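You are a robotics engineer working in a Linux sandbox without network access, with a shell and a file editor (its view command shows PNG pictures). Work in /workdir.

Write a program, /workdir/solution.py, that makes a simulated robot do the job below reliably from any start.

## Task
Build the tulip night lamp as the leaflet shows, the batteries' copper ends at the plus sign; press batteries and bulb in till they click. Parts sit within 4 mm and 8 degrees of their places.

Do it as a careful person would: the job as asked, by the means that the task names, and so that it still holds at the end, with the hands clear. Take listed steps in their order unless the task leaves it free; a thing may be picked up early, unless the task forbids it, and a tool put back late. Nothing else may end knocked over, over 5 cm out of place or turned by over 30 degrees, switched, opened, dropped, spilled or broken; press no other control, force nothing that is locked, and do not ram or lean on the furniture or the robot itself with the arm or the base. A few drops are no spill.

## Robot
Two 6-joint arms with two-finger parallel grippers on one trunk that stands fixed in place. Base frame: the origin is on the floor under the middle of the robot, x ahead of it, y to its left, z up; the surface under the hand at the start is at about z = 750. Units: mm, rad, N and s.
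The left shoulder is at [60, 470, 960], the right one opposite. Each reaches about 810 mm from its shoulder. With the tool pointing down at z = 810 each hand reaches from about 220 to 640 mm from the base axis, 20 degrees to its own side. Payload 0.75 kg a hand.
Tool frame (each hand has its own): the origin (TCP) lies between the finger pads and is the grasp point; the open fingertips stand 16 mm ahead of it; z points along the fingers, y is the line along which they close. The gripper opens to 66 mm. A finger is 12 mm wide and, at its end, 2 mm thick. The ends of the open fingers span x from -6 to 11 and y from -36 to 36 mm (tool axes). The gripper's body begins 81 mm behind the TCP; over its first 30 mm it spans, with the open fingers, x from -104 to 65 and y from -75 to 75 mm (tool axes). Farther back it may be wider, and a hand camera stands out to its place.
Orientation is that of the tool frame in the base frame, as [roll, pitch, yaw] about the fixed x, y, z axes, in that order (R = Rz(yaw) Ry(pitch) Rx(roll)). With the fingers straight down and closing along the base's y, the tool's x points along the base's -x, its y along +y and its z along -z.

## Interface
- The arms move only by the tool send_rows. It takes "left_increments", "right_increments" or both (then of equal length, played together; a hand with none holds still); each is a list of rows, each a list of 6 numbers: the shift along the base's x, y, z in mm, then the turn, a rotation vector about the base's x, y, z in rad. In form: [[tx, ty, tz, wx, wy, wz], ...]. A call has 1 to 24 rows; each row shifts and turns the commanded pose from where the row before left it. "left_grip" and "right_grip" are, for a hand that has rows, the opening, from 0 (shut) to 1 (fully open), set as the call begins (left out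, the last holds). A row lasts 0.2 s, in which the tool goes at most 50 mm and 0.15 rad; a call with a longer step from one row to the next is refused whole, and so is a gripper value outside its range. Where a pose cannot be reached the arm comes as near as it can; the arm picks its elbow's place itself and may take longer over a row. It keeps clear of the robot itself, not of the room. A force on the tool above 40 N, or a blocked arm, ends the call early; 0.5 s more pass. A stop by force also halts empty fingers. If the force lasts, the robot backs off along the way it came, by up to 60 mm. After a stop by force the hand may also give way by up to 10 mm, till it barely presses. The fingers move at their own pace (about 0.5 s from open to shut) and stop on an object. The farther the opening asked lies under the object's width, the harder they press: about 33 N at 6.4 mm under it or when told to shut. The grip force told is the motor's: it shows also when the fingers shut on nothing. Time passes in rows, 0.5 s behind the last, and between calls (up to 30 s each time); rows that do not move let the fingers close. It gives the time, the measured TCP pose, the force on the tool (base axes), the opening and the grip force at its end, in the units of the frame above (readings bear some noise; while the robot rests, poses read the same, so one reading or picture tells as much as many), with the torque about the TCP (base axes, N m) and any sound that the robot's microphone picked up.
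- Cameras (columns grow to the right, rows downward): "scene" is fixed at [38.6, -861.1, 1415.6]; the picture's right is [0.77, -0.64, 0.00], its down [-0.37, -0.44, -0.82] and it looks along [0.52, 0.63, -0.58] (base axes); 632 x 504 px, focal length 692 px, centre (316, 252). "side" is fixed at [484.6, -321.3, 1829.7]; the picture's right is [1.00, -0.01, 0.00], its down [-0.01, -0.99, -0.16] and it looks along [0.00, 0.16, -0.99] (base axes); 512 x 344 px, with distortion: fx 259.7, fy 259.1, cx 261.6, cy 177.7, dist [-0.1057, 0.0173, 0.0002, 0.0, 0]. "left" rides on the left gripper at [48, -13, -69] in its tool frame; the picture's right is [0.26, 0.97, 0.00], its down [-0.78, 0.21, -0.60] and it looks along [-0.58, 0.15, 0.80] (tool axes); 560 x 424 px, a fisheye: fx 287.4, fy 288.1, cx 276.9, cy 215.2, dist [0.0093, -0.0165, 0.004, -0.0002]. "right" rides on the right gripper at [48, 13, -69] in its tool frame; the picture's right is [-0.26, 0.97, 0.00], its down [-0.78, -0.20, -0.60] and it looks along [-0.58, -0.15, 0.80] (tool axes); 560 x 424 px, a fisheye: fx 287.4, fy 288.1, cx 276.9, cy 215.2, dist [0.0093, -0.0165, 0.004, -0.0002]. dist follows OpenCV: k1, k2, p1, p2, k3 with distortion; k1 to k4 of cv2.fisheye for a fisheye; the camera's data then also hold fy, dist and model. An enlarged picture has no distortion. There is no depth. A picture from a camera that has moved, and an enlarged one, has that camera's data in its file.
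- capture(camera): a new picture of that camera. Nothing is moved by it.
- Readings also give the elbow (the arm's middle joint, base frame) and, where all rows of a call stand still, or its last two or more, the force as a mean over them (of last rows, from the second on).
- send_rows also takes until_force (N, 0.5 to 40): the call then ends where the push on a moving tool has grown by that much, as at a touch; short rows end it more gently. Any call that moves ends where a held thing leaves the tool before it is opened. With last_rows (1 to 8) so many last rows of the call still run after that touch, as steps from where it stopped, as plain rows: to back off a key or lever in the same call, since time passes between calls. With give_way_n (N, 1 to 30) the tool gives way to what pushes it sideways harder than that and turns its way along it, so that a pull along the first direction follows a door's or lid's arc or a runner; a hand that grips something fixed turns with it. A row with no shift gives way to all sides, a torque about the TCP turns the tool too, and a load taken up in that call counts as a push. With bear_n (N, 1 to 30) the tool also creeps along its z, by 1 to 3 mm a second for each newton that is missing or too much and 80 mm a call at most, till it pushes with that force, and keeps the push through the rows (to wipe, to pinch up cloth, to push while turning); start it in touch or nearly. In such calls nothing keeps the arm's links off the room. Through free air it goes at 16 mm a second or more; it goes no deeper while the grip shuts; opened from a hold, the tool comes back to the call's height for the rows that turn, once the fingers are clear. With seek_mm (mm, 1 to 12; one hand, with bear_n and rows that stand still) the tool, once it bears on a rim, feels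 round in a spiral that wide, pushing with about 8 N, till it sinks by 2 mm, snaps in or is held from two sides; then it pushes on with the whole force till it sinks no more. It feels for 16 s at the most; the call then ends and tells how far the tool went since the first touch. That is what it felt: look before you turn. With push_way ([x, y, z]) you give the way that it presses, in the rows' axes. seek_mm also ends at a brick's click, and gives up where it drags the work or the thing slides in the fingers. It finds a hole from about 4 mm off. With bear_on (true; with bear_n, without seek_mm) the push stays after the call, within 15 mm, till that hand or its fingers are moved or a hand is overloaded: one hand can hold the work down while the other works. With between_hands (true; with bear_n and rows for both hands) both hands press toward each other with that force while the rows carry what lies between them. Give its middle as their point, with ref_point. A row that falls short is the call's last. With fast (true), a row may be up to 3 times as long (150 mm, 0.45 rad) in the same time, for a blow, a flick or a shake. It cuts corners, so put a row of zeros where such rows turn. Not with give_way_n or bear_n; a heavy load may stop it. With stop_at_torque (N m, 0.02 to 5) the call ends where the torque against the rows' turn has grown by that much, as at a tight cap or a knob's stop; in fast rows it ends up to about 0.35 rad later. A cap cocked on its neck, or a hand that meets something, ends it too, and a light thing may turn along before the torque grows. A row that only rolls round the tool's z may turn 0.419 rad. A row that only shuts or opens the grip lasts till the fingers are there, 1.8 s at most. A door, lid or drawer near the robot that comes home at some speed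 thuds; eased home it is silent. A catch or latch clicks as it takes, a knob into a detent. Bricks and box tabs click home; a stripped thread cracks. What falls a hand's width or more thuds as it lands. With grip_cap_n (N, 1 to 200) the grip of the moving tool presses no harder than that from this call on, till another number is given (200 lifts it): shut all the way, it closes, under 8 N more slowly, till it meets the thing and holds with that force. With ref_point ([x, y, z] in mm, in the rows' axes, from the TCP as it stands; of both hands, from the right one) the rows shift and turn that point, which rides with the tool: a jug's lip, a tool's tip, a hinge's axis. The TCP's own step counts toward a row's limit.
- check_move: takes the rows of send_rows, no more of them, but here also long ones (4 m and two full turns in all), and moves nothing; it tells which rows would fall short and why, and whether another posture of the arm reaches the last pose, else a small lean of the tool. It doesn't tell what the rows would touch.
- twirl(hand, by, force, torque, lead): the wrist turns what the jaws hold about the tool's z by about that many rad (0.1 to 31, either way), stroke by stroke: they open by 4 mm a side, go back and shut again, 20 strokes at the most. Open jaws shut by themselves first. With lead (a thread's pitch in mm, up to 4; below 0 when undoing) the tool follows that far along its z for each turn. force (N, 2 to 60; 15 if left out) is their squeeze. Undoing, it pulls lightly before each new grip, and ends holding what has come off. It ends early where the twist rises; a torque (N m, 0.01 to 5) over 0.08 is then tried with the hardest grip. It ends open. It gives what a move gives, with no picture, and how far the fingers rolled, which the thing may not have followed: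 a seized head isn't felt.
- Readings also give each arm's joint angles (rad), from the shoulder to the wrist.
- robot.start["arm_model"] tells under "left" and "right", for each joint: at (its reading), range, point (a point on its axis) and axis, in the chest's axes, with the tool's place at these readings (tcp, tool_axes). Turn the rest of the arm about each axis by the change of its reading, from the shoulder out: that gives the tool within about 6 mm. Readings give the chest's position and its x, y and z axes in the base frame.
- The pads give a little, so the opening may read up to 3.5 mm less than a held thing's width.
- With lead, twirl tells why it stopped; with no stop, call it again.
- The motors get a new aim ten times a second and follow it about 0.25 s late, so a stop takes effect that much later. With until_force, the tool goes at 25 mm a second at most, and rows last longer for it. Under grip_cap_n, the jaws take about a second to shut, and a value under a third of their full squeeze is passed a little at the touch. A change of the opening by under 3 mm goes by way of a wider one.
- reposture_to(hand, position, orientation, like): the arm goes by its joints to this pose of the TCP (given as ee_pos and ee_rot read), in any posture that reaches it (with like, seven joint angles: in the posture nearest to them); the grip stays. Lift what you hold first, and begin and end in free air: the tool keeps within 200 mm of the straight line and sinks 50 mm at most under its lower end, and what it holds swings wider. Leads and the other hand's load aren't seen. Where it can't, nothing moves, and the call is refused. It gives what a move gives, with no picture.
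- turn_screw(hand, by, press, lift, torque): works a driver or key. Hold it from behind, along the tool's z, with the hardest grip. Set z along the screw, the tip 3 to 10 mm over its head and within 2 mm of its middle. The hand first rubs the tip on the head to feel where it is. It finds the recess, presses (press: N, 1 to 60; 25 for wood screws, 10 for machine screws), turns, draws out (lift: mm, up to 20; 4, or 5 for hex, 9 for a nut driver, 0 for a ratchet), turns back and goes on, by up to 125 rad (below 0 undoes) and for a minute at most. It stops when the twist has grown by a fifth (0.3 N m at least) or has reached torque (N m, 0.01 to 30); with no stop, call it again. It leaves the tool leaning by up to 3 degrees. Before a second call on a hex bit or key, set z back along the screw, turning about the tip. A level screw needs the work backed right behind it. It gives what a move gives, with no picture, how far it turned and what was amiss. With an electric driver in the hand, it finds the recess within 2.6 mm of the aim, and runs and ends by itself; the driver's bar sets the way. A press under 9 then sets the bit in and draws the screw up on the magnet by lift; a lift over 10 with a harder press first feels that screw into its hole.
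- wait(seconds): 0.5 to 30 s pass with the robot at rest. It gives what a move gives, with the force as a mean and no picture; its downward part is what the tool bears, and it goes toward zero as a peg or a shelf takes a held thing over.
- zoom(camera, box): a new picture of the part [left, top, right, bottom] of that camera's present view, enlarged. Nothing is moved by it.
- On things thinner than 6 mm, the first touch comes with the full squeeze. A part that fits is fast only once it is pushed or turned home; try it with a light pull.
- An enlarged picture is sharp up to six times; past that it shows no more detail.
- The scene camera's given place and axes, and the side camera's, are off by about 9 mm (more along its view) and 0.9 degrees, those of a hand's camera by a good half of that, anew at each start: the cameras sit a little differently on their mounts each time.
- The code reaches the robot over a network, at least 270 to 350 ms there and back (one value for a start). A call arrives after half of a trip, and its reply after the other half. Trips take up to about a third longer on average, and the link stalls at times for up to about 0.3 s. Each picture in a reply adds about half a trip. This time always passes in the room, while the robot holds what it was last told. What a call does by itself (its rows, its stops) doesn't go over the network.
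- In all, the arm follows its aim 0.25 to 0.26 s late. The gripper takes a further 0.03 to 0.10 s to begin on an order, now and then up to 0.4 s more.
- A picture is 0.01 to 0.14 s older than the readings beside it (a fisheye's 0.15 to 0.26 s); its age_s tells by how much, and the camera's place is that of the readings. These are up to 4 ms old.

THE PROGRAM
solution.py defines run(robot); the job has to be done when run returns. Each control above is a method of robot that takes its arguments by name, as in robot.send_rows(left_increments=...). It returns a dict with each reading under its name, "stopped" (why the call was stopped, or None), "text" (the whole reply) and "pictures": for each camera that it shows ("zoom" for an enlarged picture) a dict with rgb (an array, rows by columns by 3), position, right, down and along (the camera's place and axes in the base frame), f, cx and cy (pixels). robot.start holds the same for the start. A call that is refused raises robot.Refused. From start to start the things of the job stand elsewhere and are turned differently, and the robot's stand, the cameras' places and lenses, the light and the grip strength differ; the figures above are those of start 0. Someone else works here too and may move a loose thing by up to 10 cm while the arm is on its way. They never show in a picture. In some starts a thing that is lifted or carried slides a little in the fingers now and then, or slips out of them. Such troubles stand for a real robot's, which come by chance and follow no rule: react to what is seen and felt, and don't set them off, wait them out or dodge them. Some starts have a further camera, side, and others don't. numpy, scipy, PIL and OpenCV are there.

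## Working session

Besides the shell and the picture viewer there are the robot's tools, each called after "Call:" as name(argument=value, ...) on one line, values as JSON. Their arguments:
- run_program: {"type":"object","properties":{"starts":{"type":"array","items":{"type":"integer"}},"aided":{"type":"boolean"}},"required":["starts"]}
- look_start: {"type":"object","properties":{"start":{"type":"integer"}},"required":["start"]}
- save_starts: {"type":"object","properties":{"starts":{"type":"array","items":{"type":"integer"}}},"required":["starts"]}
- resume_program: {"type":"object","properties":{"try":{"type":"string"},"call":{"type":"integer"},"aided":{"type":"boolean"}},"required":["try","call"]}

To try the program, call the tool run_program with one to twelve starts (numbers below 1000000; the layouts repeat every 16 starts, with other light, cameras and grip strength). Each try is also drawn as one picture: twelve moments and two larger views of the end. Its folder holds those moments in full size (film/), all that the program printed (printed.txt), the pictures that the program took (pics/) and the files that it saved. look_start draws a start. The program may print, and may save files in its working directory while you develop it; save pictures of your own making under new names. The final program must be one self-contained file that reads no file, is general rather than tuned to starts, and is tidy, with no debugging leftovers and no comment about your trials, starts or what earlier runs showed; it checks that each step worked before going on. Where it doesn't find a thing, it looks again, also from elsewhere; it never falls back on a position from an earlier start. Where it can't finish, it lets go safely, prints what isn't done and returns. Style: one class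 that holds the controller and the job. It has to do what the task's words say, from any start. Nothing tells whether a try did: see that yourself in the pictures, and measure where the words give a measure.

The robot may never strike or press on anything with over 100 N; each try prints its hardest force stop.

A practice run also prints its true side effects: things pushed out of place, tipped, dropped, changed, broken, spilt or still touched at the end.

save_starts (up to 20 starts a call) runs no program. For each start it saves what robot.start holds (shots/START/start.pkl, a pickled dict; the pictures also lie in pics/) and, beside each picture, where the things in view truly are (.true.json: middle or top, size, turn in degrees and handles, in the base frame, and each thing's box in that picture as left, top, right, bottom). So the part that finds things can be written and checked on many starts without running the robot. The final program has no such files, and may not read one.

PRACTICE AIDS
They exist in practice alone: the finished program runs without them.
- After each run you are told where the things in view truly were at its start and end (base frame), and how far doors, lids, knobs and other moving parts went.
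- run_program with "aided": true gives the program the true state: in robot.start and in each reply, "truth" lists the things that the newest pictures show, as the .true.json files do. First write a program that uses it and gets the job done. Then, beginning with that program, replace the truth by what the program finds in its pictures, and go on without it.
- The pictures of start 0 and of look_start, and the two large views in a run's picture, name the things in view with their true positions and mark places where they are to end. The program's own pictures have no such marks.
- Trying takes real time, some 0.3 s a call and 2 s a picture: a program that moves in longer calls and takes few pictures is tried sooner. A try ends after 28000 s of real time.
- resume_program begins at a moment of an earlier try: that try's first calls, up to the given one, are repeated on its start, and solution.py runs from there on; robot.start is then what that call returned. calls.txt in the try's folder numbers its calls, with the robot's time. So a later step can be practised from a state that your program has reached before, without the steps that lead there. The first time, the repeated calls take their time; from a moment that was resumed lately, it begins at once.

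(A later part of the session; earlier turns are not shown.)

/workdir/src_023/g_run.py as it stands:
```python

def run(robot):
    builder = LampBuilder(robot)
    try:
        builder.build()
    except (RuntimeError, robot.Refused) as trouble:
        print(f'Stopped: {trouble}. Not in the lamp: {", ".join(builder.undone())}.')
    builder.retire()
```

```bash
cd /workdir && sed -n 481,945p src/f_job.py; cat src/g_run.py
```

```text
    def face(self, thing):
        """Brings a free camera close over a thing, with a clear line of sight from a new side."""
        point, options = middle_of(thing), []
        near, steep = 110 + thing.shape.radius, {'foot': .97, 'tulip': .7}.get(thing.kind, .85)
        for far, arm in product((90, 260), [arm for arm in self.arms if arm.load is None]):
            for v in self.vantages(arm, point, near, near + far) if far == 90 or not options else []:
                line = point - v.ray * np.linspace(thing.shape.radius, v.reach, 16)[:, None]
                hidden = room(np.c_[line, np.linspace(.6 * thing.shape.radius, 5, 16)], self.besides(thing), 0).min() < 0
                stale = sum(5 * max(0, .9 - angle(v.ray, point - view.T[:3, 3])) + (view.arm is not arm)
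                            for view in thing.views)
                effort = .3 * v.cost + .4 * abs(v.q - self.joints(arm)).max() + arm.parked + (arm.name == 'left')
                options.append((effort + 6 * abs(v.ray[2] + steep) + 4 * hidden + stale + v.reach / 100, arm, v))
        if not options:
            raise RuntimeError(f'the {thing.kind} is out of sight')
        _, arm, best = min(options, key=lambda option: option[0])
        self.park(arm.other)
        self.travel(arm, best.T, gap=OPEN)
        return arm

    def find(self, thing):
        """Makes sure where a thing is, a slim one from two sides, and searches the table if it is not there."""
        for attempt in range(6):
            thing.views = []
            view = self.look_at(self.face(thing), [thing], 20)
            result = recognise(view, thing.shape, [thing.T], 12, self.hiding(thing), LOOSE, not self.built(thing))
            self.trace('fit', 'find', thing, result)
            if result.share > SURE - .04 * attempt:
                self.put(thing, result.T)
                if np.ptp(thing.shape.hull[:, 0]) > 50:
                    return
                thing.views = [view]
                view = self.look_at(self.face(thing), [thing], 14)
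                if self.track(view, thing, 8):
                    return thing.views.append(view)
            result = self.detect(self.look(view.arm), thing.kind, thing)
            if attempt and not result:
                free = [arm for arm in self.arms if arm.load is None]
                result = next(filter(None, (self.detect(view, thing.kind, thing) for view in self.survey(free))), None)
            if result:
                self.put(thing, result.T)
        raise RuntimeError(f'the {thing.kind} was lost')

    def find_lamp(self, busy):
        """Has the other arm find the foot anew, and then the dome or else the deck, whose holes tell the heading."""
        self.park(busy)
        self.find(self.foot)
        for part in [part for part in self.lamp if part.kind in ('deck', 'dome')][-1:]:
            self.find(part)
        self.park(busy.other)

    # ------------------------------------------------------------ planning a move

    def ease(self, thing, T, height, skew=0.):
        """For each arm and hold: its cost with the part at T and height mm above, the tool's pose and the opening.

        With a skew, the fingers come down askew around a lying part and turn it as they close.
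        """
        ways, things = HANDLING[thing.kind].holds, self.besides(thing)
        if thing.shape.turns == ROUND:
            T = pose(frame(T[:3, 2], Z + .01 * X), T[:3, 3])
        poses = T @ pose(rot(X * skew), ways[0].point) @ pose(p=-ways[0].point) @ np.array(spins(thing.shape.turns))
        tools = (poses @ np.array([hold.T for hold in ways])[:, None]).reshape(-1, 4, 4)
        gaps = [min(OPEN, hold.gap + 32 * abs(np.tan(skew))) for hold in ways]
        found = []
        for arm in self.arms:
            costs = strain(arm.shoulder, tools) + strain(arm.shoulder, shifted(tools, Z * height)) + 8 * abs(skew)
            costs[(tools[:, 2, 2] > .05) | (abs(tools[:, 2, 1]) > .45)] = np.inf
            usable = np.flatnonzero(costs < np.inf)
            if len(usable):
                own = np.array([gripper(arm.name, round(gap)) for gap in gaps])[usable // len(poses)]
                balls = arm_balls(arm.shoulder, tools[usable], own)
                sizes = balls[..., 3]
                costs[usable] += 3 * np.maximum(0, .2 * sizes - room(balls, things, enough=10)).max(1)
                costs[usable] += 4 * np.max([np.maximum(0, 1 - room(balls + (0, 0, lift, 0), things) / (3 + .6 * sizes))
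                                             for lift in (4, 35)], (0, 2)) ** 2
            for hold, gap, row, options in zip(ways, gaps, costs.reshape(len(ways), -1), tools.reshape(len(ways), -1, 4, 4)):
                cost = row.min() + sum(plan.arm is arm and plan.hold is hold for plan in thing.failures)
                found.append(Record(arm=arm, hold=hold, gap=gap, cost=cost, tool=options[row.argmin()]))
        return found

    def free_spots(self, thing):
        """Yields spots of the table or the board with room for a part: four for both arms, then two for the right."""
        edge = min(apply(large.T, large.shape.hull)[:, 0].min() for large in (self.foot, self.board))
        extent = norm(apply(resting(thing)[-1], thing.shape.hull)[:, :2], axis=1).max()
        grid = np.stack(np.broadcast_arrays(np.arange(edge - 9, 595, 3)[:, None], np.arange(-333, 334, 3), TABLE), -1)
        grid[..., 2] += 8 * (abs(apply(inv(self.board.T), grid)[..., :2]) < (115, 80)).all(-1)
        free = room(np.insert(grid + 3 * Z, 3, 0, -1), self.besides(thing), 0, 3) > 1
        spare = 3 * distance_transform_edt(np.pad(free, 1))[1:-1:2, 1:-1:2] - extent
        spots, spare = grid[::2, ::2][spare > 4], spare[spare > 4]
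        tall = room(np.insert(spots + 95 * Z, 3, 0, -1), self.besides(thing), 0, 160)
        right, left = (norm(spots[:, :2] - SHOULDERS[arm.name][:2], axis=1) for arm in self.arms)
        shared = .7 * np.minimum(tall, 110) - np.maximum(np.maximum(right, left), 560)
        merit = 3 * np.minimum(spare, 12)
        for handiness in [shared] * 4 + [tall - np.maximum(right, 420)] * 2:
            spot = spots[np.argmax(merit + handiness)]
            yield spot
            merit[norm(spots - spot, axis=1) < 60] -= 1000

    def stopovers(self, thing):
        """Poses in which a part could rest on the free spots."""
        return [shifted(turn @ rest, spot) for rest in resting(thing) for spot in self.free_spots(thing)
                for turn in spins(6)]

    def choose(self, thing, goal, taking=None):
        """How to move a part next: straight to its goal, or first to a stopover if that is much easier.

        Ways of taking it that are given are good for the move to a stopover only. A stopover at which the ring is
        not yet upright is rated by the holds that turn it further.
        """
        style = HANDLING[thing.kind]

        def plan(taking, placing, final, extra=0.):
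            a, b = min(zip(taking, placing), key=lambda pair: pair[0].cost + pair[1].cost + pair[0].hold.cost)
            return Record(arm=a.arm, hold=a.hold, gap=a.gap, cost=a.cost + b.cost + a.hold.cost + extra, final=final,
                          grasp=inv(thing.T) @ a.tool, goal=b.tool @ inv(a.hold.T))

        here, placing = self.ease(thing, thing.T, style.reach_in + 25), self.ease(thing, goal, style.hover)
        best, taking = plan(here, placing, True), taking or here
        if best.cost < 6:
            return best
        if min(way.cost for way in taking) > 5 and thing.shape.turns == ROUND and abs(thing.T[2, 2]) < .5:
            askew = [self.ease(thing, thing.T, style.reach_in + 25, skew) for skew in (-1, -.7, -.35, .35, .7, 1)]
            taking = [min(ways, key=lambda way: way.cost) for ways in zip(taking, *askew)]
        least = min(way.cost for way in taking) + min(way.cost + way.hold.cost for way in placing) + 3
        for via in self.stopovers(thing):
            if best.cost < least + 2:
                break
            there = self.ease(thing, via, style.hover)
            onward = plan(there, placing, True).cost
            if thing.kind == 'ring' and via[2, 2] < .5:
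                onward = 15 * (1 - via[2, 2]) + min(way.cost for way in there if way.hold.T[2, 2] < -.9 * via[2, 2])
            best = min(best, plan(taking, there, False, onward + 3), key=lambda p: p.cost)
        return best

    # ------------------------------------------------------------ handling a part

    def grip(self, arm, style, gap):
        """Brings the fingers to an opening, and orders it anew if a stop by force has halted them."""
        stopped = self.send(arm, np.zeros((6, 6)), gap, grip_cap_n=style.squeeze)
        if stopped:
            self.send(arm, np.zeros((8, 6)), None if slipped(stopped) else gap)

    def take_hold(self, thing, plan):
        """Closes the fingers on a part; gives the things on which it stands, or None if it was not gripped.

        Fingers that are held up beside the part are narrowed and go on.
        """
        arm, hold, style = plan.arm, plan.hold, HANDLING[thing.kind]
        before, pads = thing.T, apply(inv(hold.T), hold.point)
        self.park(arm.other)
        stopped = self.fly_in(arm, shifted(thing.T @ plan.grasp, Z * style.reach_in), 30, plan.gap)
        view = self.look_at(arm, [thing], 10)
        seen = not stopped and self.track(view, thing, 4)
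        if not stopped and (seen is False or max(misplacement(thing.shape, thing.T, before)) > 10):
            return None
        bases = [other for other in self.besides(thing)
                 if room(np.r_[thing.T[:3, 3], 0], [other], 0) < 0 and self.track(view, other, 5)]
        goal = thing.T @ plan.grasp
        over = seen and self.glide(arm, shifted(goal, Z * style.reach_in), pads, 1.)
        left = self.sink(arm, goal, pads, 10) if over else np.inf
        if 3 < left < 8:
            self.send(arm, np.zeros((3, 6)), hold.width + 1.5)
            left = self.sink(arm, goal, pads, 10)
            self.trace('narrowed', left)
        if left < 3:
            thing.views = []
            self.grip(arm, style, hold.width * style.shut)
            if -3 < hold.width - arm.gap < style.give:
                held = inv(self.tool(arm)) @ goal @ inv(hold.T)
                arm.load, arm.held = thing, shifted(held, -Y * apply(held, hold.point)[1])
                return bases
            self.send(arm, np.zeros((4, 6)), plan.gap)
        thing.failures.append(plan)
        self.rise(arm, 40)
        return None

    def pick(self, thing, plan):
        """Takes hold of a part and lifts it; tells whether it is in the hand."""
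        arm, bases = plan.arm, self.take_hold(thing, plan)
        if bases is None:
            return False
        self.lift(arm, bases)
        self.aim(arm, plan.hold)
        if arm.load is None:
            thing.failures.append(plan)
            self.send(arm, np.zeros((4, 6)), plan.gap)
            self.rise(arm, 40)
        return arm.load is not None

    def square_up(self, thing, plan):
        """Turns a part that is on its seat but askew, with the wrist alone."""
        if self.take_hold(thing, plan) is not None:
            axis = self.tool(plan.arm)[:3, 2]
            turn = wrap(yaw_of(plan.goal) - yaw_of(thing.T), 2 * np.pi / thing.shape.turns) / axis[2]
            self.send(plan.arm, [np.r_[0, 0, 0, axis * turn / 6]] * 6 + [np.zeros(6)])
            self.let_go(plan.arm, thing, plan.hold.gap)
            thing.failures.append(plan)

    def push_home(self, ring, dome, seat):
        """Pushes down a ring that hangs on the knob, with a fingertip on either side where it is neither high nor low."""
        options = [(strain(arm.shoulder, shifted(T, 30 * Z)) + hold.cost + 15 * abs(T[:3, 1] @ ring.T[:3, 2]), arm, hold)
                   for arm, hold in product(self.arms, STRADDLES) for T in [dome.T @ seat @ hold.T]]
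        _, arm, hold = min(options, key=lambda option: option[0])
        tips = apply(inv(hold.T), hold.point)
        self.park(arm.other)
        self.fly_in(arm, shifted(dome.T @ seat @ hold.T, 24 * Z), 30, hold.gap)
        seen = self.track(self.look_at(arm, [ring, dome], 8), dome, 4)
        if seen and self.glide(arm, shifted(dome.T @ seat @ hold.T, 24 * Z), tips, 1.):
            left = self.sink(arm, dome.T @ seat @ hold.T, tips, 6, 12)
            self.trace('pushed', left)
            self.relax(arm)
            ring.T = dome.T @ seat
        self.rise(arm, 45)

    def lift(self, arm, bases):
        """Lifts the part in the hand, and puts it back if one of the bases on which it stood comes along.

        A standing tulip is first set upright, or it would jam in its hole.
        """
        start, T = self.tool(arm), self.tool(arm) @ arm.held
        upright = swung(start, apply(T, Z * 10), np.cross(T[:3, 2], Z) * (arm.load.kind == 'tulip' and T[2, 2] > .9))
        self.follow(arm, self.line(arm, [start, upright, shifted(upright, Z * 45)]))
        if arm.load and bases:
            self.hiding()
            view = self.look_at(arm, [arm.load], 10)
            if any(self.track(view, base, 5) is False for base in bases):
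                self.follow(arm, self.line(arm, [self.tool(arm), upright]))
                self.lose(arm)

    def lose(self, arm):
        """Notes that the part has left the hand; it is taken to be on its seat or on the table, whichever is below."""
        if arm.load is None:
            return
        thing, arm.load = arm.load, None
        thing.T = self.tool(arm) @ arm.held
        if norm((thing.T - thing.seat)[:2, 3]) < 10:
            thing.T = thing.seat
        else:
            thing.T = shifted(grounded(thing.shape, thing.T), np.r_[middle_of(thing)[:2], TABLE])
        self.trace('lost', thing.kind, thing.T[:3, 3])

    def measure(self, arm, hold, view):
        """Measures the part in the hand; tells whether it was recognised.

        If its outline fits badly, it is sought as if it had slid or swung between the fingers.
        """
        thing, shape = arm.load, arm.load.shape
        others = self.hiding(thing)
        if HANDLING[thing.kind].soft:
            shape = squashed(shape, arm.held[1, :3], np.clip(arm.gap / hold.width, .4, 1))
        pinch, across = apply(thing.T, hold.point), self.tool(arm)[:3, 1]
        pivot = pose(frame(arm.held[2, :3] - thing.T[2, :3], arm.held[0, :3]), hold.point)
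        results = [fit([view], shape, thing.T, 4, IN_HAND, others, pivot)]
        if results[0].share < .85:
            starts = [shifted(swung(thing.T, pinch, across * a), Z * z) for a in (-.06, .06) for z in (-6, 0, 6)]
            results += [fit([view], shape, T, 5, IN_HAND, others, pivot) for T in starts]
        if max(result.share for result in results) < SURE:
            starts = search(view, shape, [swung(thing.T, pinch, across * a) for a in np.arange(-8, 9) * .08], 9, 3)
            results += [fit([view], shape, T, 4, LOOSE, others, pivot) for T in starts]
        result = max(results, key=lambda r: r.share + r.even + .14 * (r is results[0]))
        self.trace('fit', 'held' if result is results[0] else 'slid', thing, result)
        if result.share > .5:
            thing.T = onto_stem_end(view, result.T, pinch, others) if thing.kind == 'tulip' else result.T
            arm.held = inv(self.tool(arm)) @ thing.T
            self.trace('tip', thing.T[:3, 3] - result.T[:3, 3])
        return result.share > .5

    def aim(self, arm, hold, anchor=None, error=2.5):
        """Looks at the part in the hand and at the anchor below it; tells whether both are where they should be.

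        An anchor that is hard to see is trusted, and one that is gone is sought with the free hand. A part that
        is neither seen nor felt is lost.
        """
        if arm.load is None:
            return False
        self.hiding()
        view = self.look_at(arm, [arm.load] + [anchor] * bool(anchor), 8)
        if anchor and self.track(view, anchor, error) is False:
            self.rise(arm, HANDLING[arm.load.kind].hover)
            self.find_lamp(arm)
            return False
        measured = self.measure(arm, hold, view)
        if not measured and arm.squeeze < .5:
            self.lose(arm)
        return measured

    def press(self, arm, point, most):
        """Presses down at a point that rides with the tool, harder and harder until it clicks."""
        J = jacobian(arm.shoulder, self.joints(arm), apply(self.tool(arm), point))
        row = jacobian(arm.shoulder, self.joints(arm)) @ (J.T @ np.r_[-2.5 * Z, 0, 0, 0] / STIFFNESS)
        for _ in range(0, most, 5):
            if self.clicked or self.send(arm, [row, row, np.zeros(6)]):
                break

    def place(self, thing, plan, anchor):
        """Carries the part in the hand to its goal and lets go; tells whether it got there, else lays it down.

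        The goal is a seat on the anchor or, with no anchor, a spot on the table.
        """
        arm, hold, style = plan.arm, plan.hold, HANDLING[thing.kind]
        seat = inv(anchor.T) @ plan.goal if anchor else plan.goal

        def goal(height):
            return shifted((anchor.T @ seat if anchor else seat) @ inv(arm.held), Z * height)

        def lead():
            return apply(arm.held, np.zeros(3) if anchor else thing.shape.middle)

        def over_spot():
            stopped = self.fly_in(arm, goal(style.entry), 30)
            self.aim(arm, hold)
            return not stopped and arm.load and self.glide(arm, goal(style.entry), lead(), 3)

        def over_seat():
            top = style.mouth or style.entry
            if self.fly_in(arm, goal(top), style.hover - top) or not self.aim(arm, hold, anchor, 5):
                return False
            if style.mouth and not (self.glide(arm, goal(top), lead(), 3)
                                    and self.sink(arm, goal(style.entry + 20), lead(), 16) < 3
                                    and self.aim(arm, hold, anchor, 4)):
                return False
            return (self.glide(arm, goal(style.entry + 7), lead(), 3) and self.aim(arm, hold, anchor)
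                    and self.glide(arm, goal(style.entry), lead(), style.within))

        def threaded():
            """Eases a ring onto the knob; if its rim catches, the seat is shifted toward the side that rises."""
            if not (self.aim(arm, hold, anchor) and self.glide(arm, goal(style.entry), lead(), 1.3 * style.within)):
                return False
            for height in (style.catch + 2, style.catch - 2):
                self.sink(arm, goal(height), lead(), 4)
                if not self.aim(arm, hold, anchor):
                    return False
                off = inv(anchor.T @ seat) @ self.tool(arm) @ arm.held
                self.trace('stage', height, off[:3, 3], 57.3 * off[:2, 2])
                if norm(off[:2, 2]) > .12:
                    seat[:3, 3] -= seat[:3, :2] @ unit(off[:2, 2])
                    return False
            return True

        for attempt in range(5):
            if over_seat() and (not style.catch or threaded()) if anchor else over_spot():
                left = self.sink(arm, goal(style.stop), lead(), 6) + style.stop
                self.trace('sunk', left)
                if anchor and left < style.entry - 5:
                    self.press(arm, lead(), style.push)
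                self.relax(arm)
                known = self.clicked or self.aim(arm, hold, anchor) or arm.load and not anchor
                shift, turn = misplacement(thing.shape, self.tool(arm) @ arm.held, goal(0) @ arm.held)
                self.trace('seated', known, shift, turn, self.clicked)
                allowed = 6 if not anchor else 1.5 if style.push else max(4, 4 + style.stop)
                if self.clicked or known and turn < 10 and shift < allowed or anchor and shift < style.catch:
                    self.let_go(arm, thing, hold.gap)
                    return True
            self.rise(arm, max(0, goal(style.hover)[2, 3] - self.tool(arm)[2, 3]))
            if arm.load is None:
                return False
            if anchor and attempt == 2:
                self.find_lamp(arm)
        thing.failures.append(plan)
        self.set_down(arm)
        return False

    def let_go(self, arm, thing, gap):
        arm.load, thing.T = None, self.tool(arm) @ arm.held
        self.send(arm, np.zeros((4, 6)), gap)
        self.rise(arm, HANDLING[thing.kind].reach_in + 25)

    def set_down(self, arm):
        """Lays the part in the hand on a free spot, the way it rests there if the hold allows that, and lets go."""
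        thing, now = arm.load, grounded(arm.load.shape, self.tool(arm) @ arm.held)
        at_rest = [via @ turn for via in self.stopovers(thing) for turn in spins(thing.shape.turns)]
        as_is = [shifted(turn @ now, spot) for spot in self.free_spots(thing) for turn in spins(6)]
        tools = np.array(at_rest + as_is) @ inv(arm.held)
        gaps = room(arm_balls(arm.shoulder, tools, gripper(arm.name, round(arm.gap) + 10)), self.besides()).min(1)
        costs = strain(arm.shoulder, tools) - np.minimum(gaps, 2) + 9 * (abs(tools[:, 2, 1]) > .45)
        costs[len(at_rest):] += 6
        goal, lead = tools[costs.argmin()], apply(arm.held, thing.shape.middle)
        self.fly_in(arm, shifted(goal, 12 * Z), 40)
        self.sink(arm, shifted(goal, -12 * Z), lead, 5)
        self.relax(arm)
        self.let_go(arm, thing, min(OPEN, arm.gap + 24))

    def install(self, thing, anchor, seat):
        """Brings a part to its seat, given in the anchor's frame, and checks that it sits there."""
        for _ in range(12):
            thing.seat = anchor.T @ seat
            self.find(thing)
            if self.sits(thing, anchor.T @ seat):
                thing.views = []
                return self.lamp.append(thing)
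            off = thing.T[:3, 3] - apply(anchor.T, seat[:3, 3])
            if norm(off[:2]) < 8 and 3 < off[2] < HANDLING[thing.kind].catch + 3 and thing.T[2, 2] > .92:
                self.push_home(thing, anchor, seat)
                continue
            plan = self.choose(thing, anchor.T @ seat)
            self.trace('plan', thing, plan)
            if plan.cost == np.inf:
                raise RuntimeError(f'the {thing.kind} is out of reach')
            shift, turn = misplacement(thing.shape, thing.T, plan.goal)
            if thing.shape.turns != ROUND and shift < 3 and turn < 25:
                self.square_up(thing, plan)
            elif self.pick(thing, plan) and self.place(thing, plan, anchor if plan.final else None) and plan.final:
                thing.T = anchor.T @ seat
                view = self.look_at(plan.arm, [thing, anchor], 8)
                seen = self.track(view, anchor, 3) is not False and self.track(view, thing, 4)
                self.trace('checked', seen, *misplacement(thing.shape, thing.T, anchor.T @ seat))
                if self.clicked or seen and self.sits(thing, anchor.T @ seat):
                    thing.T = anchor.T @ seat if self.clicked else thing.T
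                    return self.lamp.append(thing)
        raise RuntimeError(f'the {thing.kind} is not in its place')

    def sits(self, thing, seat):
        shift, turn = misplacement(thing.shape, thing.T, seat)
        return shift < (2 if HANDLING[thing.kind].push else 4) and turn < (7 if thing.shape.turns == ROUND else 5.5)

    def make_room(self, thing, goal, coming):
        """Moves a part elsewhere if it could hardly be taken once a thing that is yet to come stands there."""
        for _ in range(3):
            taking = self.ease(thing, thing.T, HANDLING[thing.kind].reach_in + 25)
            self.things.append(coming)
            later = self.ease(thing, thing.T, HANDLING[thing.kind].reach_in + 25)
            cramped = min(way.cost for way in later) > min(way.cost for way in taking) + 3
            plan = cramped and self.choose(thing, goal, taking)
            self.things.pop()
            if not plan or plan.final:
                return
            if thing.views and self.pick(thing, plan) and self.place(thing, plan, None):
                return
            self.find(thing)

    # ------------------------------------------------------------ the leaflet's steps

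    def loose(self, kind):
        """The part of a kind that is farthest from the foot and not yet in the lamp."""
        parts = [thing for thing in self.of_kind(kind) if not self.built(thing)]
        return max(parts, key=lambda thing: norm(middle_of(thing) - middle_of(self.foot)))

    def build(self):
        self.take_stock()
        for y in (-21, 21):
            self.install(self.loose('battery'), self.foot, pose(frame(X, Z), (0, y, 19.2)))
        deck, dome, ring = (self.loose(kind) for kind in ('deck', 'dome', 'ring'))
        self.install(deck, self.foot, pose(p=Z * 30))
        self.foot.kind, self.foot.shape = 'lamp', SHAPES['lamp']
        self.install(self.loose('bulb'), deck, pose(p=Z * 10))
        for hole in sorted(DECK_HOLES, key=lambda hole: -norm(apply(deck.T, hole) - SHOULDERS['right'])):
            self.install(self.loose('tulip'), deck, pose(p=hole + Z * 6))
        coming = new_thing('dome', self.foot.T @ pose(p=Z * 34.7))
        self.make_room(ring, coming.T @ pose(p=Z * 143), coming)
        self.install(dome, self.foot, pose(p=Z * 34.7))
        dome.T = pose(frame(dome.T[:3, 2], self.foot.T[:3, 0]), dome.T[:3, 3])
        self.install(ring, dome, pose(p=Z * 143))

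    def retire(self):
        """Sets down whatever is still held, and takes the hands away."""
        for arm in self.arms:
            if arm.load:
                self.set_down(arm)
            self.park(arm)

    def undone(self):
        return [kind for kind, count in STOCK.items() if sum(part.kind == kind for part in self.lamp) < count]

    def trace(self, *what):
        pass

def run(robot):
    builder = LampBuilder(robot)
    try:
        builder.build()
    except Exception as trouble:
        print(f'Stopped: {trouble}. Not in the lamp: {", ".join(builder.undone())}.')
    builder.retire()
```

```bash
cd /workdir && python3 r2.py 28 2>&1 | cut -c1-900; ls runs | tail -14; cat seg.py; cat x_drop.py
```

```text
027_start94
027_start95
028_start100
028_start101
028_start102
028_start103
028_start104
028_start105
028_start106
028_start107
028_start96
028_start97
028_start98
028_start99
import sys,re,glob
f=glob.glob('runs/%s*%s/log.txt'%tuple(sys.argv[1].split(':')))[0]; a,b=int(sys.argv[2]),int(sys.argv[3]); skip=sys.argv[4] if len(sys.argv)>4 else 'zzz'
for l in open(f):
    m=re.match(r'\[(\d+) ',l)
    if m and a<=int(m[1])<=b and not re.search(skip,l):
        l=re.sub(r' \d+s\]',']',l); l=re.sub(r'stopped in | \((right|left) hand\): the held thing|; the commanded pose.*?(?= None| thud| snap)','',l); l=re.sub(r'\[ +','[',re.sub(r' +',' ',l)).replace(' 0. 0. 0. ]',']')
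        print(l.rstrip()[:150])
MAXFINDS=9; MAXSURVEY=14
def init_drops(s):
    rng=np.random.default_rng(int(s.spy.start['left_ee_pos'][2]*10)+int(s.spy.start['right_ee_pos'][0]*1000)); s.rng=rng
    table={'battery':[.7,.85,.93,1],'deck':[.72,.8,.88,1],'bulb':[.1,.8,.9,1,'entry'],'tulip':[0,0,'entry','entry',.3],'dome':[0,'entry'],'ring':[1,'entry',.8]}
    kinds=rng.choice(list(table),3,replace=False,p=np.array([2,2,2.5,3,.7,3])/13.2)
    s.drops={str(k):table[k][rng.integers(len(table[k]))] for k in kinds}; s.say('drops',s.drops)
    a=rng.uniform(0,6.28); s.off=np.array([np.cos(a),np.sin(a),0])*2.4; s.now=None
def drop(s,arm):
    s.say('#### DROP',arm.load.kind,s.now,(s.tool(arm)@arm.held)[:3,3]); s.now=None; del s.drops[arm.load.kind]
    st=HANDLING[arm.load.kind]
    for g in (arm.gap+12,26*st.shut if arm.gap<30 else 34*st.shut):
        s.read(s.robot.send_rows(**{arm.name+'_increments':np.zeros((2,6)).tolist(),arm.name+'_grip':min(1,g/66)}))
def follow(s,arm,path,gap=None):
    if arm.load and getattr(s,'now',None) not in (None,'entry') and len(path)>3:
        k=int(round(s.now*len(path))); Base.follow(s,arm,path[:k],gap)
        if arm.load: drop(s,arm)
        return Base.follow(s,arm,path[k:k+2],gap) or ('left the tool' if arm.load is None else Base.follow(s,arm,path[k+2:],gap))
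    return Base.follow(s,arm,path,gap)
def glide(s,arm,goal,point,within):
    r=Base.glide(s,arm,goal,point,within)
    if r and arm.load and getattr(s,'now',None)=='entry' and within<3: drop(s,arm)
    return r
def place(s,t,plan,anchor):
    if anchor: s.now=s.drops.get(t.kind)
    if t.kind=='ring' and anchor and s.off is not None and s.now is None:
        s.say('#### offset',s.off); plan.goal=plan.goal@pose(p=s.off); s.off=None
    s.loud=1; r=Base.place(s,t,plan,anchor); s.loud=0; s.now=None; s.say('placed',r); return r
def push_home(s,*a):
    s.loud=1; s.say('push home'); Base.push_home(s,*a); s.loud=0
inst=Dev.install
def install(s,t,*a):
    s.surveys=0
    try: inst(s,t,*a)
    except Exception:
        traceback.print_exc(file=LOG); s.retire()
        s.say('truth',[(x['name'][:9],x['centre'],x['yaw'],x['tilt']) for x in s.spy.truth if KIND.get(x['name'])==t.kind])
        if t.kind in('deck','dome'): raise
        s.lamp.append(t)
def build(s):
    init_drops(s); Base.build(s)
Dev.build=build; Dev.place=place; Dev.push_home=push_home; Dev.follow=follow; Dev.glide=glide; Dev.install=install
```

```bash
cd /workdir && cat runs/028_start106/log.txt | cut -c1-220 | tail -80; ls runs/028_start106 | head -30
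```

```text
[8 12s] fit detect foot 0.04 moved [ -7.  -25.1  -2.1   1.1  -1.4  -0.2] vs [-152.5  230.3   -1.6]
[9 12s] fit detect foot 0.04 moved [-16.9 -37.   -8.4   0.   -0.4  -0. ] vs [ -94.6 -276.1   -7.9]
[10 12s] fit detect foot 0.85 moved [ 23.4  13.5  12.7   2.   -2.9 -99.8] vs [12.3 -7.8 13.2]
[10 12s] sighting 1.49
[12 22s] fit cal foot 0.94 moved [ -8.2   9.2 -14.7  -0.1   2.8   1.8] vs [-20.7   5.4 -14.2]
[12 22s] sighting 2.32
[14 28s] fit cal foot 0.95 moved [ 2.8 -3.   3.1 -0.6  0.  -0.2] vs [-7.8 10.   3.6]
[14 28s] sighting 1.9
[16 33s] fit cal foot 0.96 moved [ 0.8 -0.2 -0.1 -0.3 -0.  -0.1] vs [-7.5 12.4  0.4]
[16 33s] sighting 1.75
[20 44s] fit cal foot 0.92 moved [ 0.9  1.3  0.7  0.2 -0.2 -0.1] vs [-7.1 13.7  1.2]
[20 44s] sighting 2.19
[22 50s] fit cal foot 0.95 moved [-0.4  0.6  1.4 -0.  -0.3  0. ] vs [-6.7 13.2  1.9]
[22 50s] sighting 6.27
[26 57s] fit detect board 0.74 moved [ 15.9   4.8 -13.5  -2.3   1.  -89.6] vs [-11.1  -2.8 -13.6]
[26 57s] sighting 2.48
[28 67s] fit cal board 0.79 moved [ 5.   8.7  9.5 -0.7 -1.4  0.4] vs [11.9 10.7  9.5]
[28 67s] sighting 4.75
[30 75s] fit cal board 0.75 moved [ 1.4  0.7  0.9 -0.2 -0.3 -0.2] vs [ 8.8 -0.2  0.9]
[30 75s] sighting 1.11
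[32 81s] fit cal board 0.92 moved [ 2.7  0.7  0.1 -0.4  0.   0.1] vs [10.3  0.8  0.1]
[32 81s] sighting 4.6
[34 87s] fit cal foot 0.95 moved [12.2 -8.2  2.5 -0.2  0.2 -0.6] vs [6.3 4.3 3. ]
[34 87s] sighting 6.87
[36 92s] fit cal foot 0.96 moved [ 0.6 -0.3 -0.6  0.   0.1  0. ] vs [ 1.   4.3 -0.1]
[36 92s] sighting 0.95
[39 98s] fit detect dome 0.20 moved [ 15.9 -29.7  -5.7   0.1   0.5 105. ] vs [-149.3  351.9   -5. ]
[40 98s] fit detect dome 0.13 moved [  10.9    3.9    8.6   -1.3    0.3 -165. ] vs [-185.7  371.8    9.4]
[41 98s] fit detect dome 0.16 moved [  9.9   4.   -1.7   1.    3.6 -89.8] vs [-229.2  370.3   -1.5]
[42 98s] fit detect battery 0.86 moved [ -2.7   8.4 -11.6  -0.7   1.   71.6] vs [ 1.1  0.5 -8.6]
[43 98s] fit detect bulb 0.90 moved [ 39.   35.8 -17.9  -2.3  -1.  -92.3] vs [  2.7  -0.8 -14. ]
[44 98s] fit detect bulb 0.87 moved [ 34.1  12.   -7.6  -0.4   0.7 -91.3] vs [-1.8  7.7 -4.6]
[45 98s] fit detect ring 0.88 moved [-10.8  -1.5  -8.1   0.7  -0.4  67.5] vs [-0.1  6.3 -2.9]
[48 123s] fit detect dome 0.22 moved [  16.     4.3    2.6    0.7    0.7 -135. ] vs [-185.7  382.2    3.2]
[49 123s] fit detect dome 0.31 moved [   8.4   20.6   -0.8   -1.3   -2.8 -120.1] vs [-239.3  407.2    0.1]
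[50 123s] fit detect dome 0.30 moved [  25.1    3.    -3.2    1.     0.5 -120. ] vs [-148.   379.8   -2.6]
[51 123s] fit detect battery 0.94 moved [ -4.6  -6.4  -4.3  -0.   -0.  -94.3] vs [ 1.4  5.9 -1.3]
[54 141s] fit detect dome 0.18 moved [-2.3 -7.4 13.7 -0.6 -0.9 30.1] vs [-244.5  549.    14.5]
[60 154s] fit detect deck 0.88 moved [ 4.2  1.2  5.2 -0.2  0.1 80.7] vs [1.6 3.9 1.2]
[61 154s] fit detect dome 0.43 moved [  15.1   14.5    4.2    0.1    1.1 -119.9] vs [-349.2 -123.7    4.8]
[62 154s] fit detect dome 0.14 moved [-2.5 15.8  4.   0.8  0.1 -0.1] vs [-42.2 306.1   4.7]
[63 154s] fit detect dome 0.04 moved [ 15.2 -10.8   4.3  -0.6  -0.  105. ] vs [-218.7  -15.     5. ]
[66 169s] fit detect dome 0.37 moved [ 26.6  14.6   2.6  -1.4   0.1 -74.9] vs [ -99.3 -253.6    3.4]
[67 169s] fit detect dome 0.18 moved [  2.4  20.5  11.2   0.1   0.1 -75. ] vs [-44.8 298.2  11.9]
[68 169s] fit detect dome 0.28 moved [  24.9    6.2    3.9    0.4   -3.4 -105.2] vs [-173.8  154.7    4.7]
[71 182s] fit detect dome 0.31 moved [ 14.  -18.6  -7.9   1.1  -0.4 135. ] vs [-358.8  -34.6   -7. ]
[72 182s] fit detect dome 0.24 moved [  21.3    3.8  -20.4    0.     0.9 -165. ] vs [-351.6   46.4  -19.7]
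[73 182s] fit detect dome 0.05 moved [ 34.5 -14.3  -4.    0.6   0.8 150. ] vs [-209.4  134.8   -3.3]
[76 195s] fit detect dome 0.09 moved [ -3.7   5.9 -15.6   1.    1.3  14.9] vs [-189.1  230.3  -15. ]
[77 195s] fit detect dome 0.08 moved [-1.3 -5.3  6.7  0.3  0.5 75. ] vs [-167.7  227.5    7.4]
[78 195s] fit detect dome 0.15 moved [ 12.6 -10.5  -8.1  -1.2  -1.4  60.1] vs [-215.5   59.6   -7.4]
[81 206s] fit detect dome 0.11 moved [ 13.6 -10.1  -7.7   0.9   0.   14.9] vs [-176.1  287.8   -7. ]
[82 206s] fit detect dome 0.21 moved [  8.8  10.4 -17.5   1.   -0.1 -60.1] vs [-350.2  180.9  -16.9]
[83 206s] fit detect dome 0.10 moved [ 14.4 -17.2  -5.9  -0.   -1.9 135.1] vs [-230.2  198.    -5.1]
[86 218s] fit detect dome 0.12 moved [ 19.6 -16.2 -10.1   0.5  -0.9 150. ] vs [-182.4  288.3   -9.3]
[87 218s] fit detect dome 0.09 moved [  17.1   10.6    4.9    0.4    2.  -119.9] vs [-154.4  307.2    5.5]
[88 218s] fit detect dome 0.20 moved [ -7.8 -16.8  -5.9   0.7   0.9  14.9] vs [-236.4  206.3   -5.3]
[92 232s] fit detect dome 0.26 moved [  3.5 -17.1  -0.3   1.1   0.3  29.9] vs [-31.2 540.4   0.4]
[93 232s] fit detect dome 0.20 moved [ 21.4   2.3 -11.9  -0.2   1.5 149.9] vs [-228.1  570.4  -11.2]
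Traceback (most recent call last):
  File "solution.py", line 1871, in run
    builder.build()
    ~~~~~~~~~~~~~^^
  File "solution.py", line 2018, in build
    init_drops(s); Base.build(s)
                   ~~~~~~~~~~^^^
  File "solution.py", line 1839, in build
    self.take_stock()
    ~~~~~~~~~~~~~~~^^
  File "solution.py", line 1938, in take_stock
    Base.take_stock(s)
    ~~~~~~~~~~~~~~~^^^
  File "solution.py", line 1361, in take_stock
    for view in self.survey([left, right]):
                ~~~~~~~~~~~^^^^^^^^^^^^^^^
  File "solution.py", line 1958, in survey
    if s.surveys>MAXSURVEY: raise Exception('dev abort')
                            ^^^^^^^^^^^^^^^^^^^^^^^^^^^^
Exception: dev abort
[96 244s] end cpu 120.145605137
calls.txt
f004_001_detect_foot.jpg
f005_002_detect_foot.jpg
f008_003_detect_foot.jpg
f009_004_detect_foot.jpg
f010_005_detect_foot.jpg
f012_006_cal_foot.jpg
f014_007_cal_foot.jpg
f016_008_cal_foot.jpg
f020_009_cal_foot.jpg
f022_010_cal_foot.jpg
f026_011_detect_board.jpg
f028_012_cal_board.jpg
f030_013_cal_board.jpg
f032_014_cal_board.jpg
f034_015_cal_foot.jpg
f036_016_cal_foot.jpg
f039_017_detect_dome.jpg
f040_018_detect_dome.jpg
f041_019_detect_dome.jpg
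f042_020_detect_battery.jpg
f043_021_detect_bulb.jpg
f044_022_detect_bulb.jpg
f045_023_detect_ring.jpg
f048_024_detect_dome.jpg
f049_025_detect_dome.jpg
f050_026_detect_dome.jpg
f051_027_detect_battery.jpg
f054_028_detect_dome.jpg
f060_029_detect_deck.jpg
```

```bash
cd /workdir && python3 r2.py 028 2>&1 | cut -c1-700; for s in 74 90 58 42 26 10; do for d in runs/*_start$s; do echo $d; grep 'detect dome' $d/log.txt 2>/dev/null | cut -c1-150 | tail -7; done; done; ls shots/10 shots/10/pics
```

```text
100 BATT@69 |l-90/7* P |r-75/3 P #DROP LOST X |r60/13* P- |r90/11 P- |r75/11 P- |r45/13* P s11/2 s12/2 s11/1 s12/1 s12/1 X |r-90/4 P BATT@264 |l105/7* P s4/1 |r-105/2 P DECK@329 |r-0/0 P #DROP LOST X |r12/0 P BULB@377 |l75/5 P TULI@412 |l40/1 P #DROP LOST s15/1 X TULI@452 |r40/0 P TULI@501 |r33/0 P DOME@547 |r22/0 P RING@587 |r-0/0 P #offs ! s5/2
101 BATT@68 |l-75/5* P |r90/0 P BATT@140 |r-90/0 P DECK@169 |r12/0 P #DROP LOST X |r12/0 P BULB@212 |l75/8* P slid |r75/2 P TULI@282 |r40/1 P #DROP LOST X |r40/1 P chk(N 0 0) TULI@353 |r25/0 P TULI@396 |r25/0 P DOME@440 |r22/0 P RING@480 |r-15/2 P #DROP slid LOST X BLOCKED |r-0/108 UNFOLD UNFOLD UNFOLD BLOCKED P- UNFOLD |r-15/43 P #offs
102 BATT@86 |l60/13* P s4/2 |r-75/7 P slid BATT@155 |l135/18* UNFOLD slid P |r-90/1 P DECK@222 |r12/0 P BULB@253 |r-75/7* P |r55/0 P #DROP LOST X |r55/0 P TULI@333 |r40/0 P #DROP LOST X |l40/16* P thud slid s6/1 |r40/1 P TULI@463 F! RuntimeError: the tulip was lo TULI@566 UNFOLD BLOCKED RuntimeError: the tulip was lo DOME@626 |r32/0 P RING@668 |r-15/1 ! P #DROP slid slid LOST X RuntimeError: the ring was los
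103 BATT@78 |l-90/5* P |r-75/1 P BATT@148 |r-90/0 P DECK@180 |r12/0 P BULB@207 |r55/1 P #DROP slid s7/5 Exception: dev abort TULI@304 |r33/0 UNFOLD P Exception: dev abort TULI@389 |r25/0 P Exception: dev abort TULI@472 |r25/0 P Exception: dev abort DOME@560 |r22/0 P #DROP LOST s16/2 X |r22/0 P chk(T 4 0) RING@636 |r-15/24* P s7/12 s9/4 s9/1 s9/1 s10/1 X |r15/0 ! P #DROP LOST X |r-160/307* P- |r-160/275* P- |r-160/277* P- |r-160/181* F! P- BLOCKED |r15/129* UNFOLD UNFOLD UNFOLD BLOCKED P- UNFOLD UNFOLD UNFOLD UNFOLD UNFOLD UNFOLD |r-30/180 UNFOLD UNFOLD UNFOLD BLOCKED P- UNFOLD UNFOLD UNFOLD UNFOLD UNFOLD UNFOLD |r-30/157 UNFOLD UNFOLD UNFOLD BLOCKED P- Exception: dev abort UNFOLD UNFOLD UNFO
104 UNFOLD BATT@86 |l-75/16* P- |l-60/7* P |r90/0 P #DROP LOST X |r-90/0 P BATT@199 |r90/0 P DECK@226 |r12/0 P #DROP LOST X |r12/0 P BULB@270 |r110/30* P |r65/1 P #DROP LOST X |r90/3 P TULI@363 |r48/6 P TULI@403 |r33/0 P TULI@441 |r25/1 P chk(N 0 0) |r15/0 P slid s20/9 slid s19/10 slid s17/10 slid s26/2 s20/2 X |r25/1 P- |r-0/2 P- |r40/5 P s19/0 s17/1 s16/1 s21/4 s19/1 X Exception: dev abort DOME@816 |r22/0 P RING@856 |r30/4 ! ! ! slid P #offs LOST X |r30/4 ! slid P slid LOST X |r30/3 ! P
105 BATT@72 |l-75/5* P |r-90/0 slid P BATT@134 |r-90/0 P DECK@165 |r12/0 P #DROP LOST X |r-0/0 P BULB@206 |r90/5 P #DROP s8/1 TULI@244 |l40/3 P s10/2 TULI@324 |r33/0 P TULI@373 |r15/0 P DOME@415 |r22/0 P RING@453 |r-0/0 P #DROP LOST X RuntimeError: the ring was los
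106 Exception: dev abort
107 BATT@64 |r105/1 P #DROP LOST X |r120/6 P chk(T 3 2) BATT@110 |r-90/0 P DECK@137 |r-0/0 P #DROP LOST X |r12/0 P BULB@183 |r55/1 P #DROP LOST X |r-110/8* slid P slid s3/3 |r55/0 P TULI@271 |r25/0 P TULI@316 |r25/0 P TULI@358 |r25/0 P DOME@396 |r22/0 P RING@432 |r-0/0 P #offs slid chk(T 1 4)
96 BATT@76 |l-75/6* P- |l-75/7* P s3/1 |r-75/2 P BATT@156 |r75/1 P DECK@186 |r12/0 P #DROP LOST X |r12/0 P BULB@236 |r55/0 P #DROP s6/0 TULI@267 |r48/4 P TULI@304 |r33/0 P TULI@351 |r25/0 P chk(T 1 4) ! ! slid LOST P- ! P DOME@449 |r32/0 P RING@491 |r15/4 ! P #DROP slid LOST X |r30/205 ! ! ! P #offs slid slid s3/6
97 BATT@62 |l90/5* P |r75/2 P BATT@126 |l-75/7* P |r-75/1 P DECK@190 |r12/0 P #DROP LOST X BULB@208 |l75/4 P TULI@242 |l48/4 P #DROP LOST X |l48/4 P chk(T 3 2) TULI@306 |r40/1 P chk(T 1 4) TULI@351 |r33/3 P s4/1 DOME@422 |r32/0 P RING@464 |r-0/7* P |r30/3 ! P slid #DROP slid ! slid slid ! s3/4 chk(T 5 6)
98 UNFOLD BATT@81 |l75/6* P |r-75/1 P #DROP LOST X |r-90/0 P BATT@160 |l-75/6* P |r-75/1 P DECK@222 |r12/0 P #DROP LOST X |r12/0 P BULB@267 |r90/3 P #DROP LOST X |r-90/13* slid P slid slid s4/10 |r75/5 P TULI@356 |r48/5 P TULI@406 |r33/0 P TULI@445 |r25/0 P chk(N 1 0) DOME@500 |r22/0 P RING@541 |r-0/4 ! LOST P- |r-0/5 ! slid LOST P- |r-0/5 ! ! P #offs slid s14/5 chk(T 5 1) |r15/0 ! slid LOST P- |r-0/0 ! ! P-
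99 BATT@84 |l-90/6* P |r-75/3 P BATT@150 |r90/0 P slid DECK@179 |r-0/0 P #DROP LOST X |r12/0 P BULB@232 |r-90/5* P |r55/0 P TULI@293 |r33/0 P #DROP LOST X |r33/0 P TULI@355 |r25/0 P chk(N 0 0) TULI@406 |r15/0 P DOME@445 |r22/0 P RING@480 |r30/2 P #DROP slid LOST X |r-45/295 F! P- RuntimeError: the ring was los
runs/025_start74
[60 136s] fit detect dome 0.22 moved [  34.1    0.3   -1.3    0.8   -0.3 -135. ] vs [-223.1  556.3   -0.6]
[61 136s] fit detect dome 0.11 moved [ 24.9 -13.7   9.7  -0.1  -0.4  60. ] vs [131.2 607.7  10.5]
[66 148s] fit detect dome 0.41 moved [  15.6   16.9   10.9    0.6   -0.  -105. ] vs [-350.7 -123.2   11.6]
[67 148s] fit detect dome 0.55 moved [ 29.2  -1.9  -1.2   4.3   0.5 164.9] vs [10.6  4.1 -0.2]
[68 148s] fit detect dome 0.04 moved [ 18.2  -7.5   8.   -0.4   0.9 135. ] vs [-220.6  -14.8    8.7]
[71 158s] fit detect dome 0.37 moved [ 33.8  -3.    8.4   0.4   0.9 150. ] vs [-102.8 -253.5    9.1]
[72 158s] fit detect dome 0.92 moved [ 8.3  0.3  2.4  0.8  2.  14.9] vs [1.3 4.1 2.8]
runs/027_start90
[54 145s] fit detect dome 0.22 moved [ 24.1   3.8  -3.6   0.3   0.9 -90. ] vs [-224.4  557.5   -2.9]
[59 156s] fit detect dome 0.42 moved [  14.3   15.     6.1   -1.1    2.  -134.8] vs [-349.8 -123.6    6.9]
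[60 156s] fit detect dome 0.16 moved [ -2.7  18.8  11.4  -0.2  -0.3 -60. ] vs [-51.  308.7  12.2]
[61 156s] fit detect dome 0.05 moved [ 2.3 -8.9 -9.9 -0.9 -0.1 15.1] vs [-223.   -15.6   -9.2]
[64 169s] fit detect dome 0.33 moved [ 36.2  -5.1   3.1  -1.2   0.8 180. ] vs [-103.2 -249.5    3.8]
[65 169s] fit detect dome 0.19 moved [  6.7  23.8   8.    0.2  -0.2 -60. ] vs [-49.4 307.7   8.7]
[66 169s] fit detect dome 0.94 moved [10.7  5.   3.4  2.3  1.8 31.9] vs [-1.7 13.5  3.9]
runs/*_start58
runs/023_start42
[54 140s] fit detect dome 0.23 moved [-10.7 -13.8  14.7   1.5   0.6  29.9] vs [-52.6 545.2  15.4]
[55 140s] fit detect dome 0.19 moved [ 20.2  19.3   9.4   0.5   1.  -90. ] vs [-230.8  563.6   10. ]
[58 148s] fit detect dome 0.26 moved [ 6.5 -7.7 11.   0.2  1.  44.9] vs [-43.8 567.5  11.7]
[59 148s] fit detect dome 0.26 moved [  25.3   12.9   10.8    0.4    1.2 -134.9] vs [-228.3  571.9   11.4]
[64 158s] fit detect dome 0.41 moved [  20.    20.3    7.     1.3    3.2 -134.8] vs [-351.2 -120.5    7.4]
[65 158s] fit detect dome 0.36 moved [ -2.4  -4.8  12.9   1.3   1.2 -15.1] vs [-131.  -275.8   13.5]
[66 158s] fit detect dome 0.79 moved [14.2 -4.8  1.3  4.6  1.2 74.7] vs [7.1 3.1 2. ]
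runs/021_start26
[58 151s] fit detect dome 0.24 moved [  17.    -2.1   -5.1    0.3    1.6 -134.9] vs [-183.9  379.2   -4.4]
[59 151s] fit detect dome 0.36 moved [ 0.5 -4.1  7.4 -0.9 -0.4 15.1] vs [-195.2  314.3    8.2]
[63 167s] fit detect dome 0.22 moved [ -1.5   0.6   0.3  -1.    0.1 -59.9] vs [-246.2  553.5    1.1]
[66 174s] fit detect dome 0.26 moved [14.3 -4.   1.4  0.8 -0.1 -0.1] vs [-33.2 565.1   2.2]
[71 184s] fit detect dome 0.35 moved [   9.4    7.    -8.9   -0.1    1.3 -104.9] vs [-362.7 -139.7   -8.2]
[72 184s] fit detect dome 0.36 moved [  20.3   19.8    7.7   -0.3   -0.4 -105. ] vs [-113.  -252.7    8.5]
[73 184s] fit detect dome 0.85 moved [ 8.9 -1.9  0.7  0.4  2.  14.9] vs [4.3 5.4 1.2]
runs/022_start26
[58 152s] fit detect dome 0.22 moved [  14.1   10.9  -10.7   -0.8    0.2 -150. ] vs [-234.8  402.9   -9.9]
[59 152s] fit detect dome 0.34 moved [  6.2 -15.2   2.4   0.1   0.1  45. ] vs [-190.3  304.8    3.1]
[63 168s] fit detect dome 0.25 moved [ -3.6  -1.5   6.4   0.4  -0.1 -15. ] vs [-248.8  554.4    7.1]
[66 174s] fit detect dome 0.27 moved [ 3.7 -3.1  8.6  0.1  0.1 15. ] vs [-43.6 571.5   9.3]
[71 183s] fit detect dome 0.35 moved [ 0.  -9.4 -6.1  0.7  1.2 14.9] vs [-363.1 -145.7   -5.5]
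[72 183s] fit detect dome 0.35 moved [  31.     9.9    9.6    1.    -1.8 -165.1] vs [-110.6 -257.5   10.2]
[73 183s] fit detect dome 0.87 moved [ 5.9 -3.8  2.7  0.5  2.1 14.9] vs [1.5 5.3 3.1]
runs/*_start10
shots/10:
pics
start.pkl

shots/10/pics:
000_left.json
000_left.png
000_left.true.json
000_right.json
000_right.png
000_right.true.json
000_scene.json
000_scene.png
000_scene.true.json
000_side.json
000_side.png
000_side.true.json
```

Call:
look_start(start=106)

```text
clock: 0.0
left_ee_pos: [345.9, 74.4, 1006.6]
left_ee_rot: [3.131, -0.007, 3.14]
left_force: [-0.2, -0.8, -0.2]
left_wrist_torque: [-0.01, -0.05, 0.02]
left_finger_gap: 66.0
left_grip_force: 0.1
left_joint angles: [0.944, 0.476, 0.0, 1.07, 0.0, 1.607, 0.941]
left_elbow: [168.7, 316.5, 1200.8]
right_ee_pos: [309.2, -173.9, 1095.0]
right_ee_rot: [-3.131, -0.005, -3.142]
right_force: [-0.1, -0.7, -0.1]
right_wrist_torque: [0.0, 0.0, 0.0]
right_finger_gap: 66.0
right_grip_force: 0.0
right_joint angles: [0.873, 0.112, 0.0, 1.314, -0.002, 1.726, 0.871]
right_elbow: [119.8, -400.6, 1252.1]
chest position: [0.1, -0.1, 959.8]
chest axes: [[1.0, -0.0002, 0.0], [0.0002, 1.0, 0.0], [0.0, 0.0, 1.0]]
pictures: runs/029_start106/pics/000_scene.png, runs/029_start106/pics/000_right.png, runs/029_start106/pics/000_left.png, runs/029_start106/pics/000_side.png
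```

```bash
cd /workdir && python3 mont.py pics/m.png 2 1 runs/029_start106/pics/000_scene.png runs/029_start106/pics/000_right.png runs/029_start106/pics/000_left.png runs/029_start106/pics/000_side.png; cat mont.py
```

```text
import sys
from PIL import Image, ImageDraw
out=sys.argv[1]; cols=int(sys.argv[2]); sc=float(sys.argv[3]); fs=sys.argv[4:]
ims=[Image.open(f).convert('RGB') for f in fs]
w=int(max(i.width for i in ims)*sc); h=int(max(i.height for i in ims)*sc)
rows=(len(ims)+cols-1)//cols
M=Image.new('RGB',(w*cols,h*rows))
for k,(i,f) in enumerate(zip(ims,fs)):
    i=i.resize((int(i.width*sc),int(i.height*sc)),Image.LANCZOS)
    ImageDraw.Draw(i).text((3,3),f.split('/')[-1][:-4],fill=(255,255,0))
    M.paste(i,((k%cols)*w,(k//cols)*h))
M.save(out)
```

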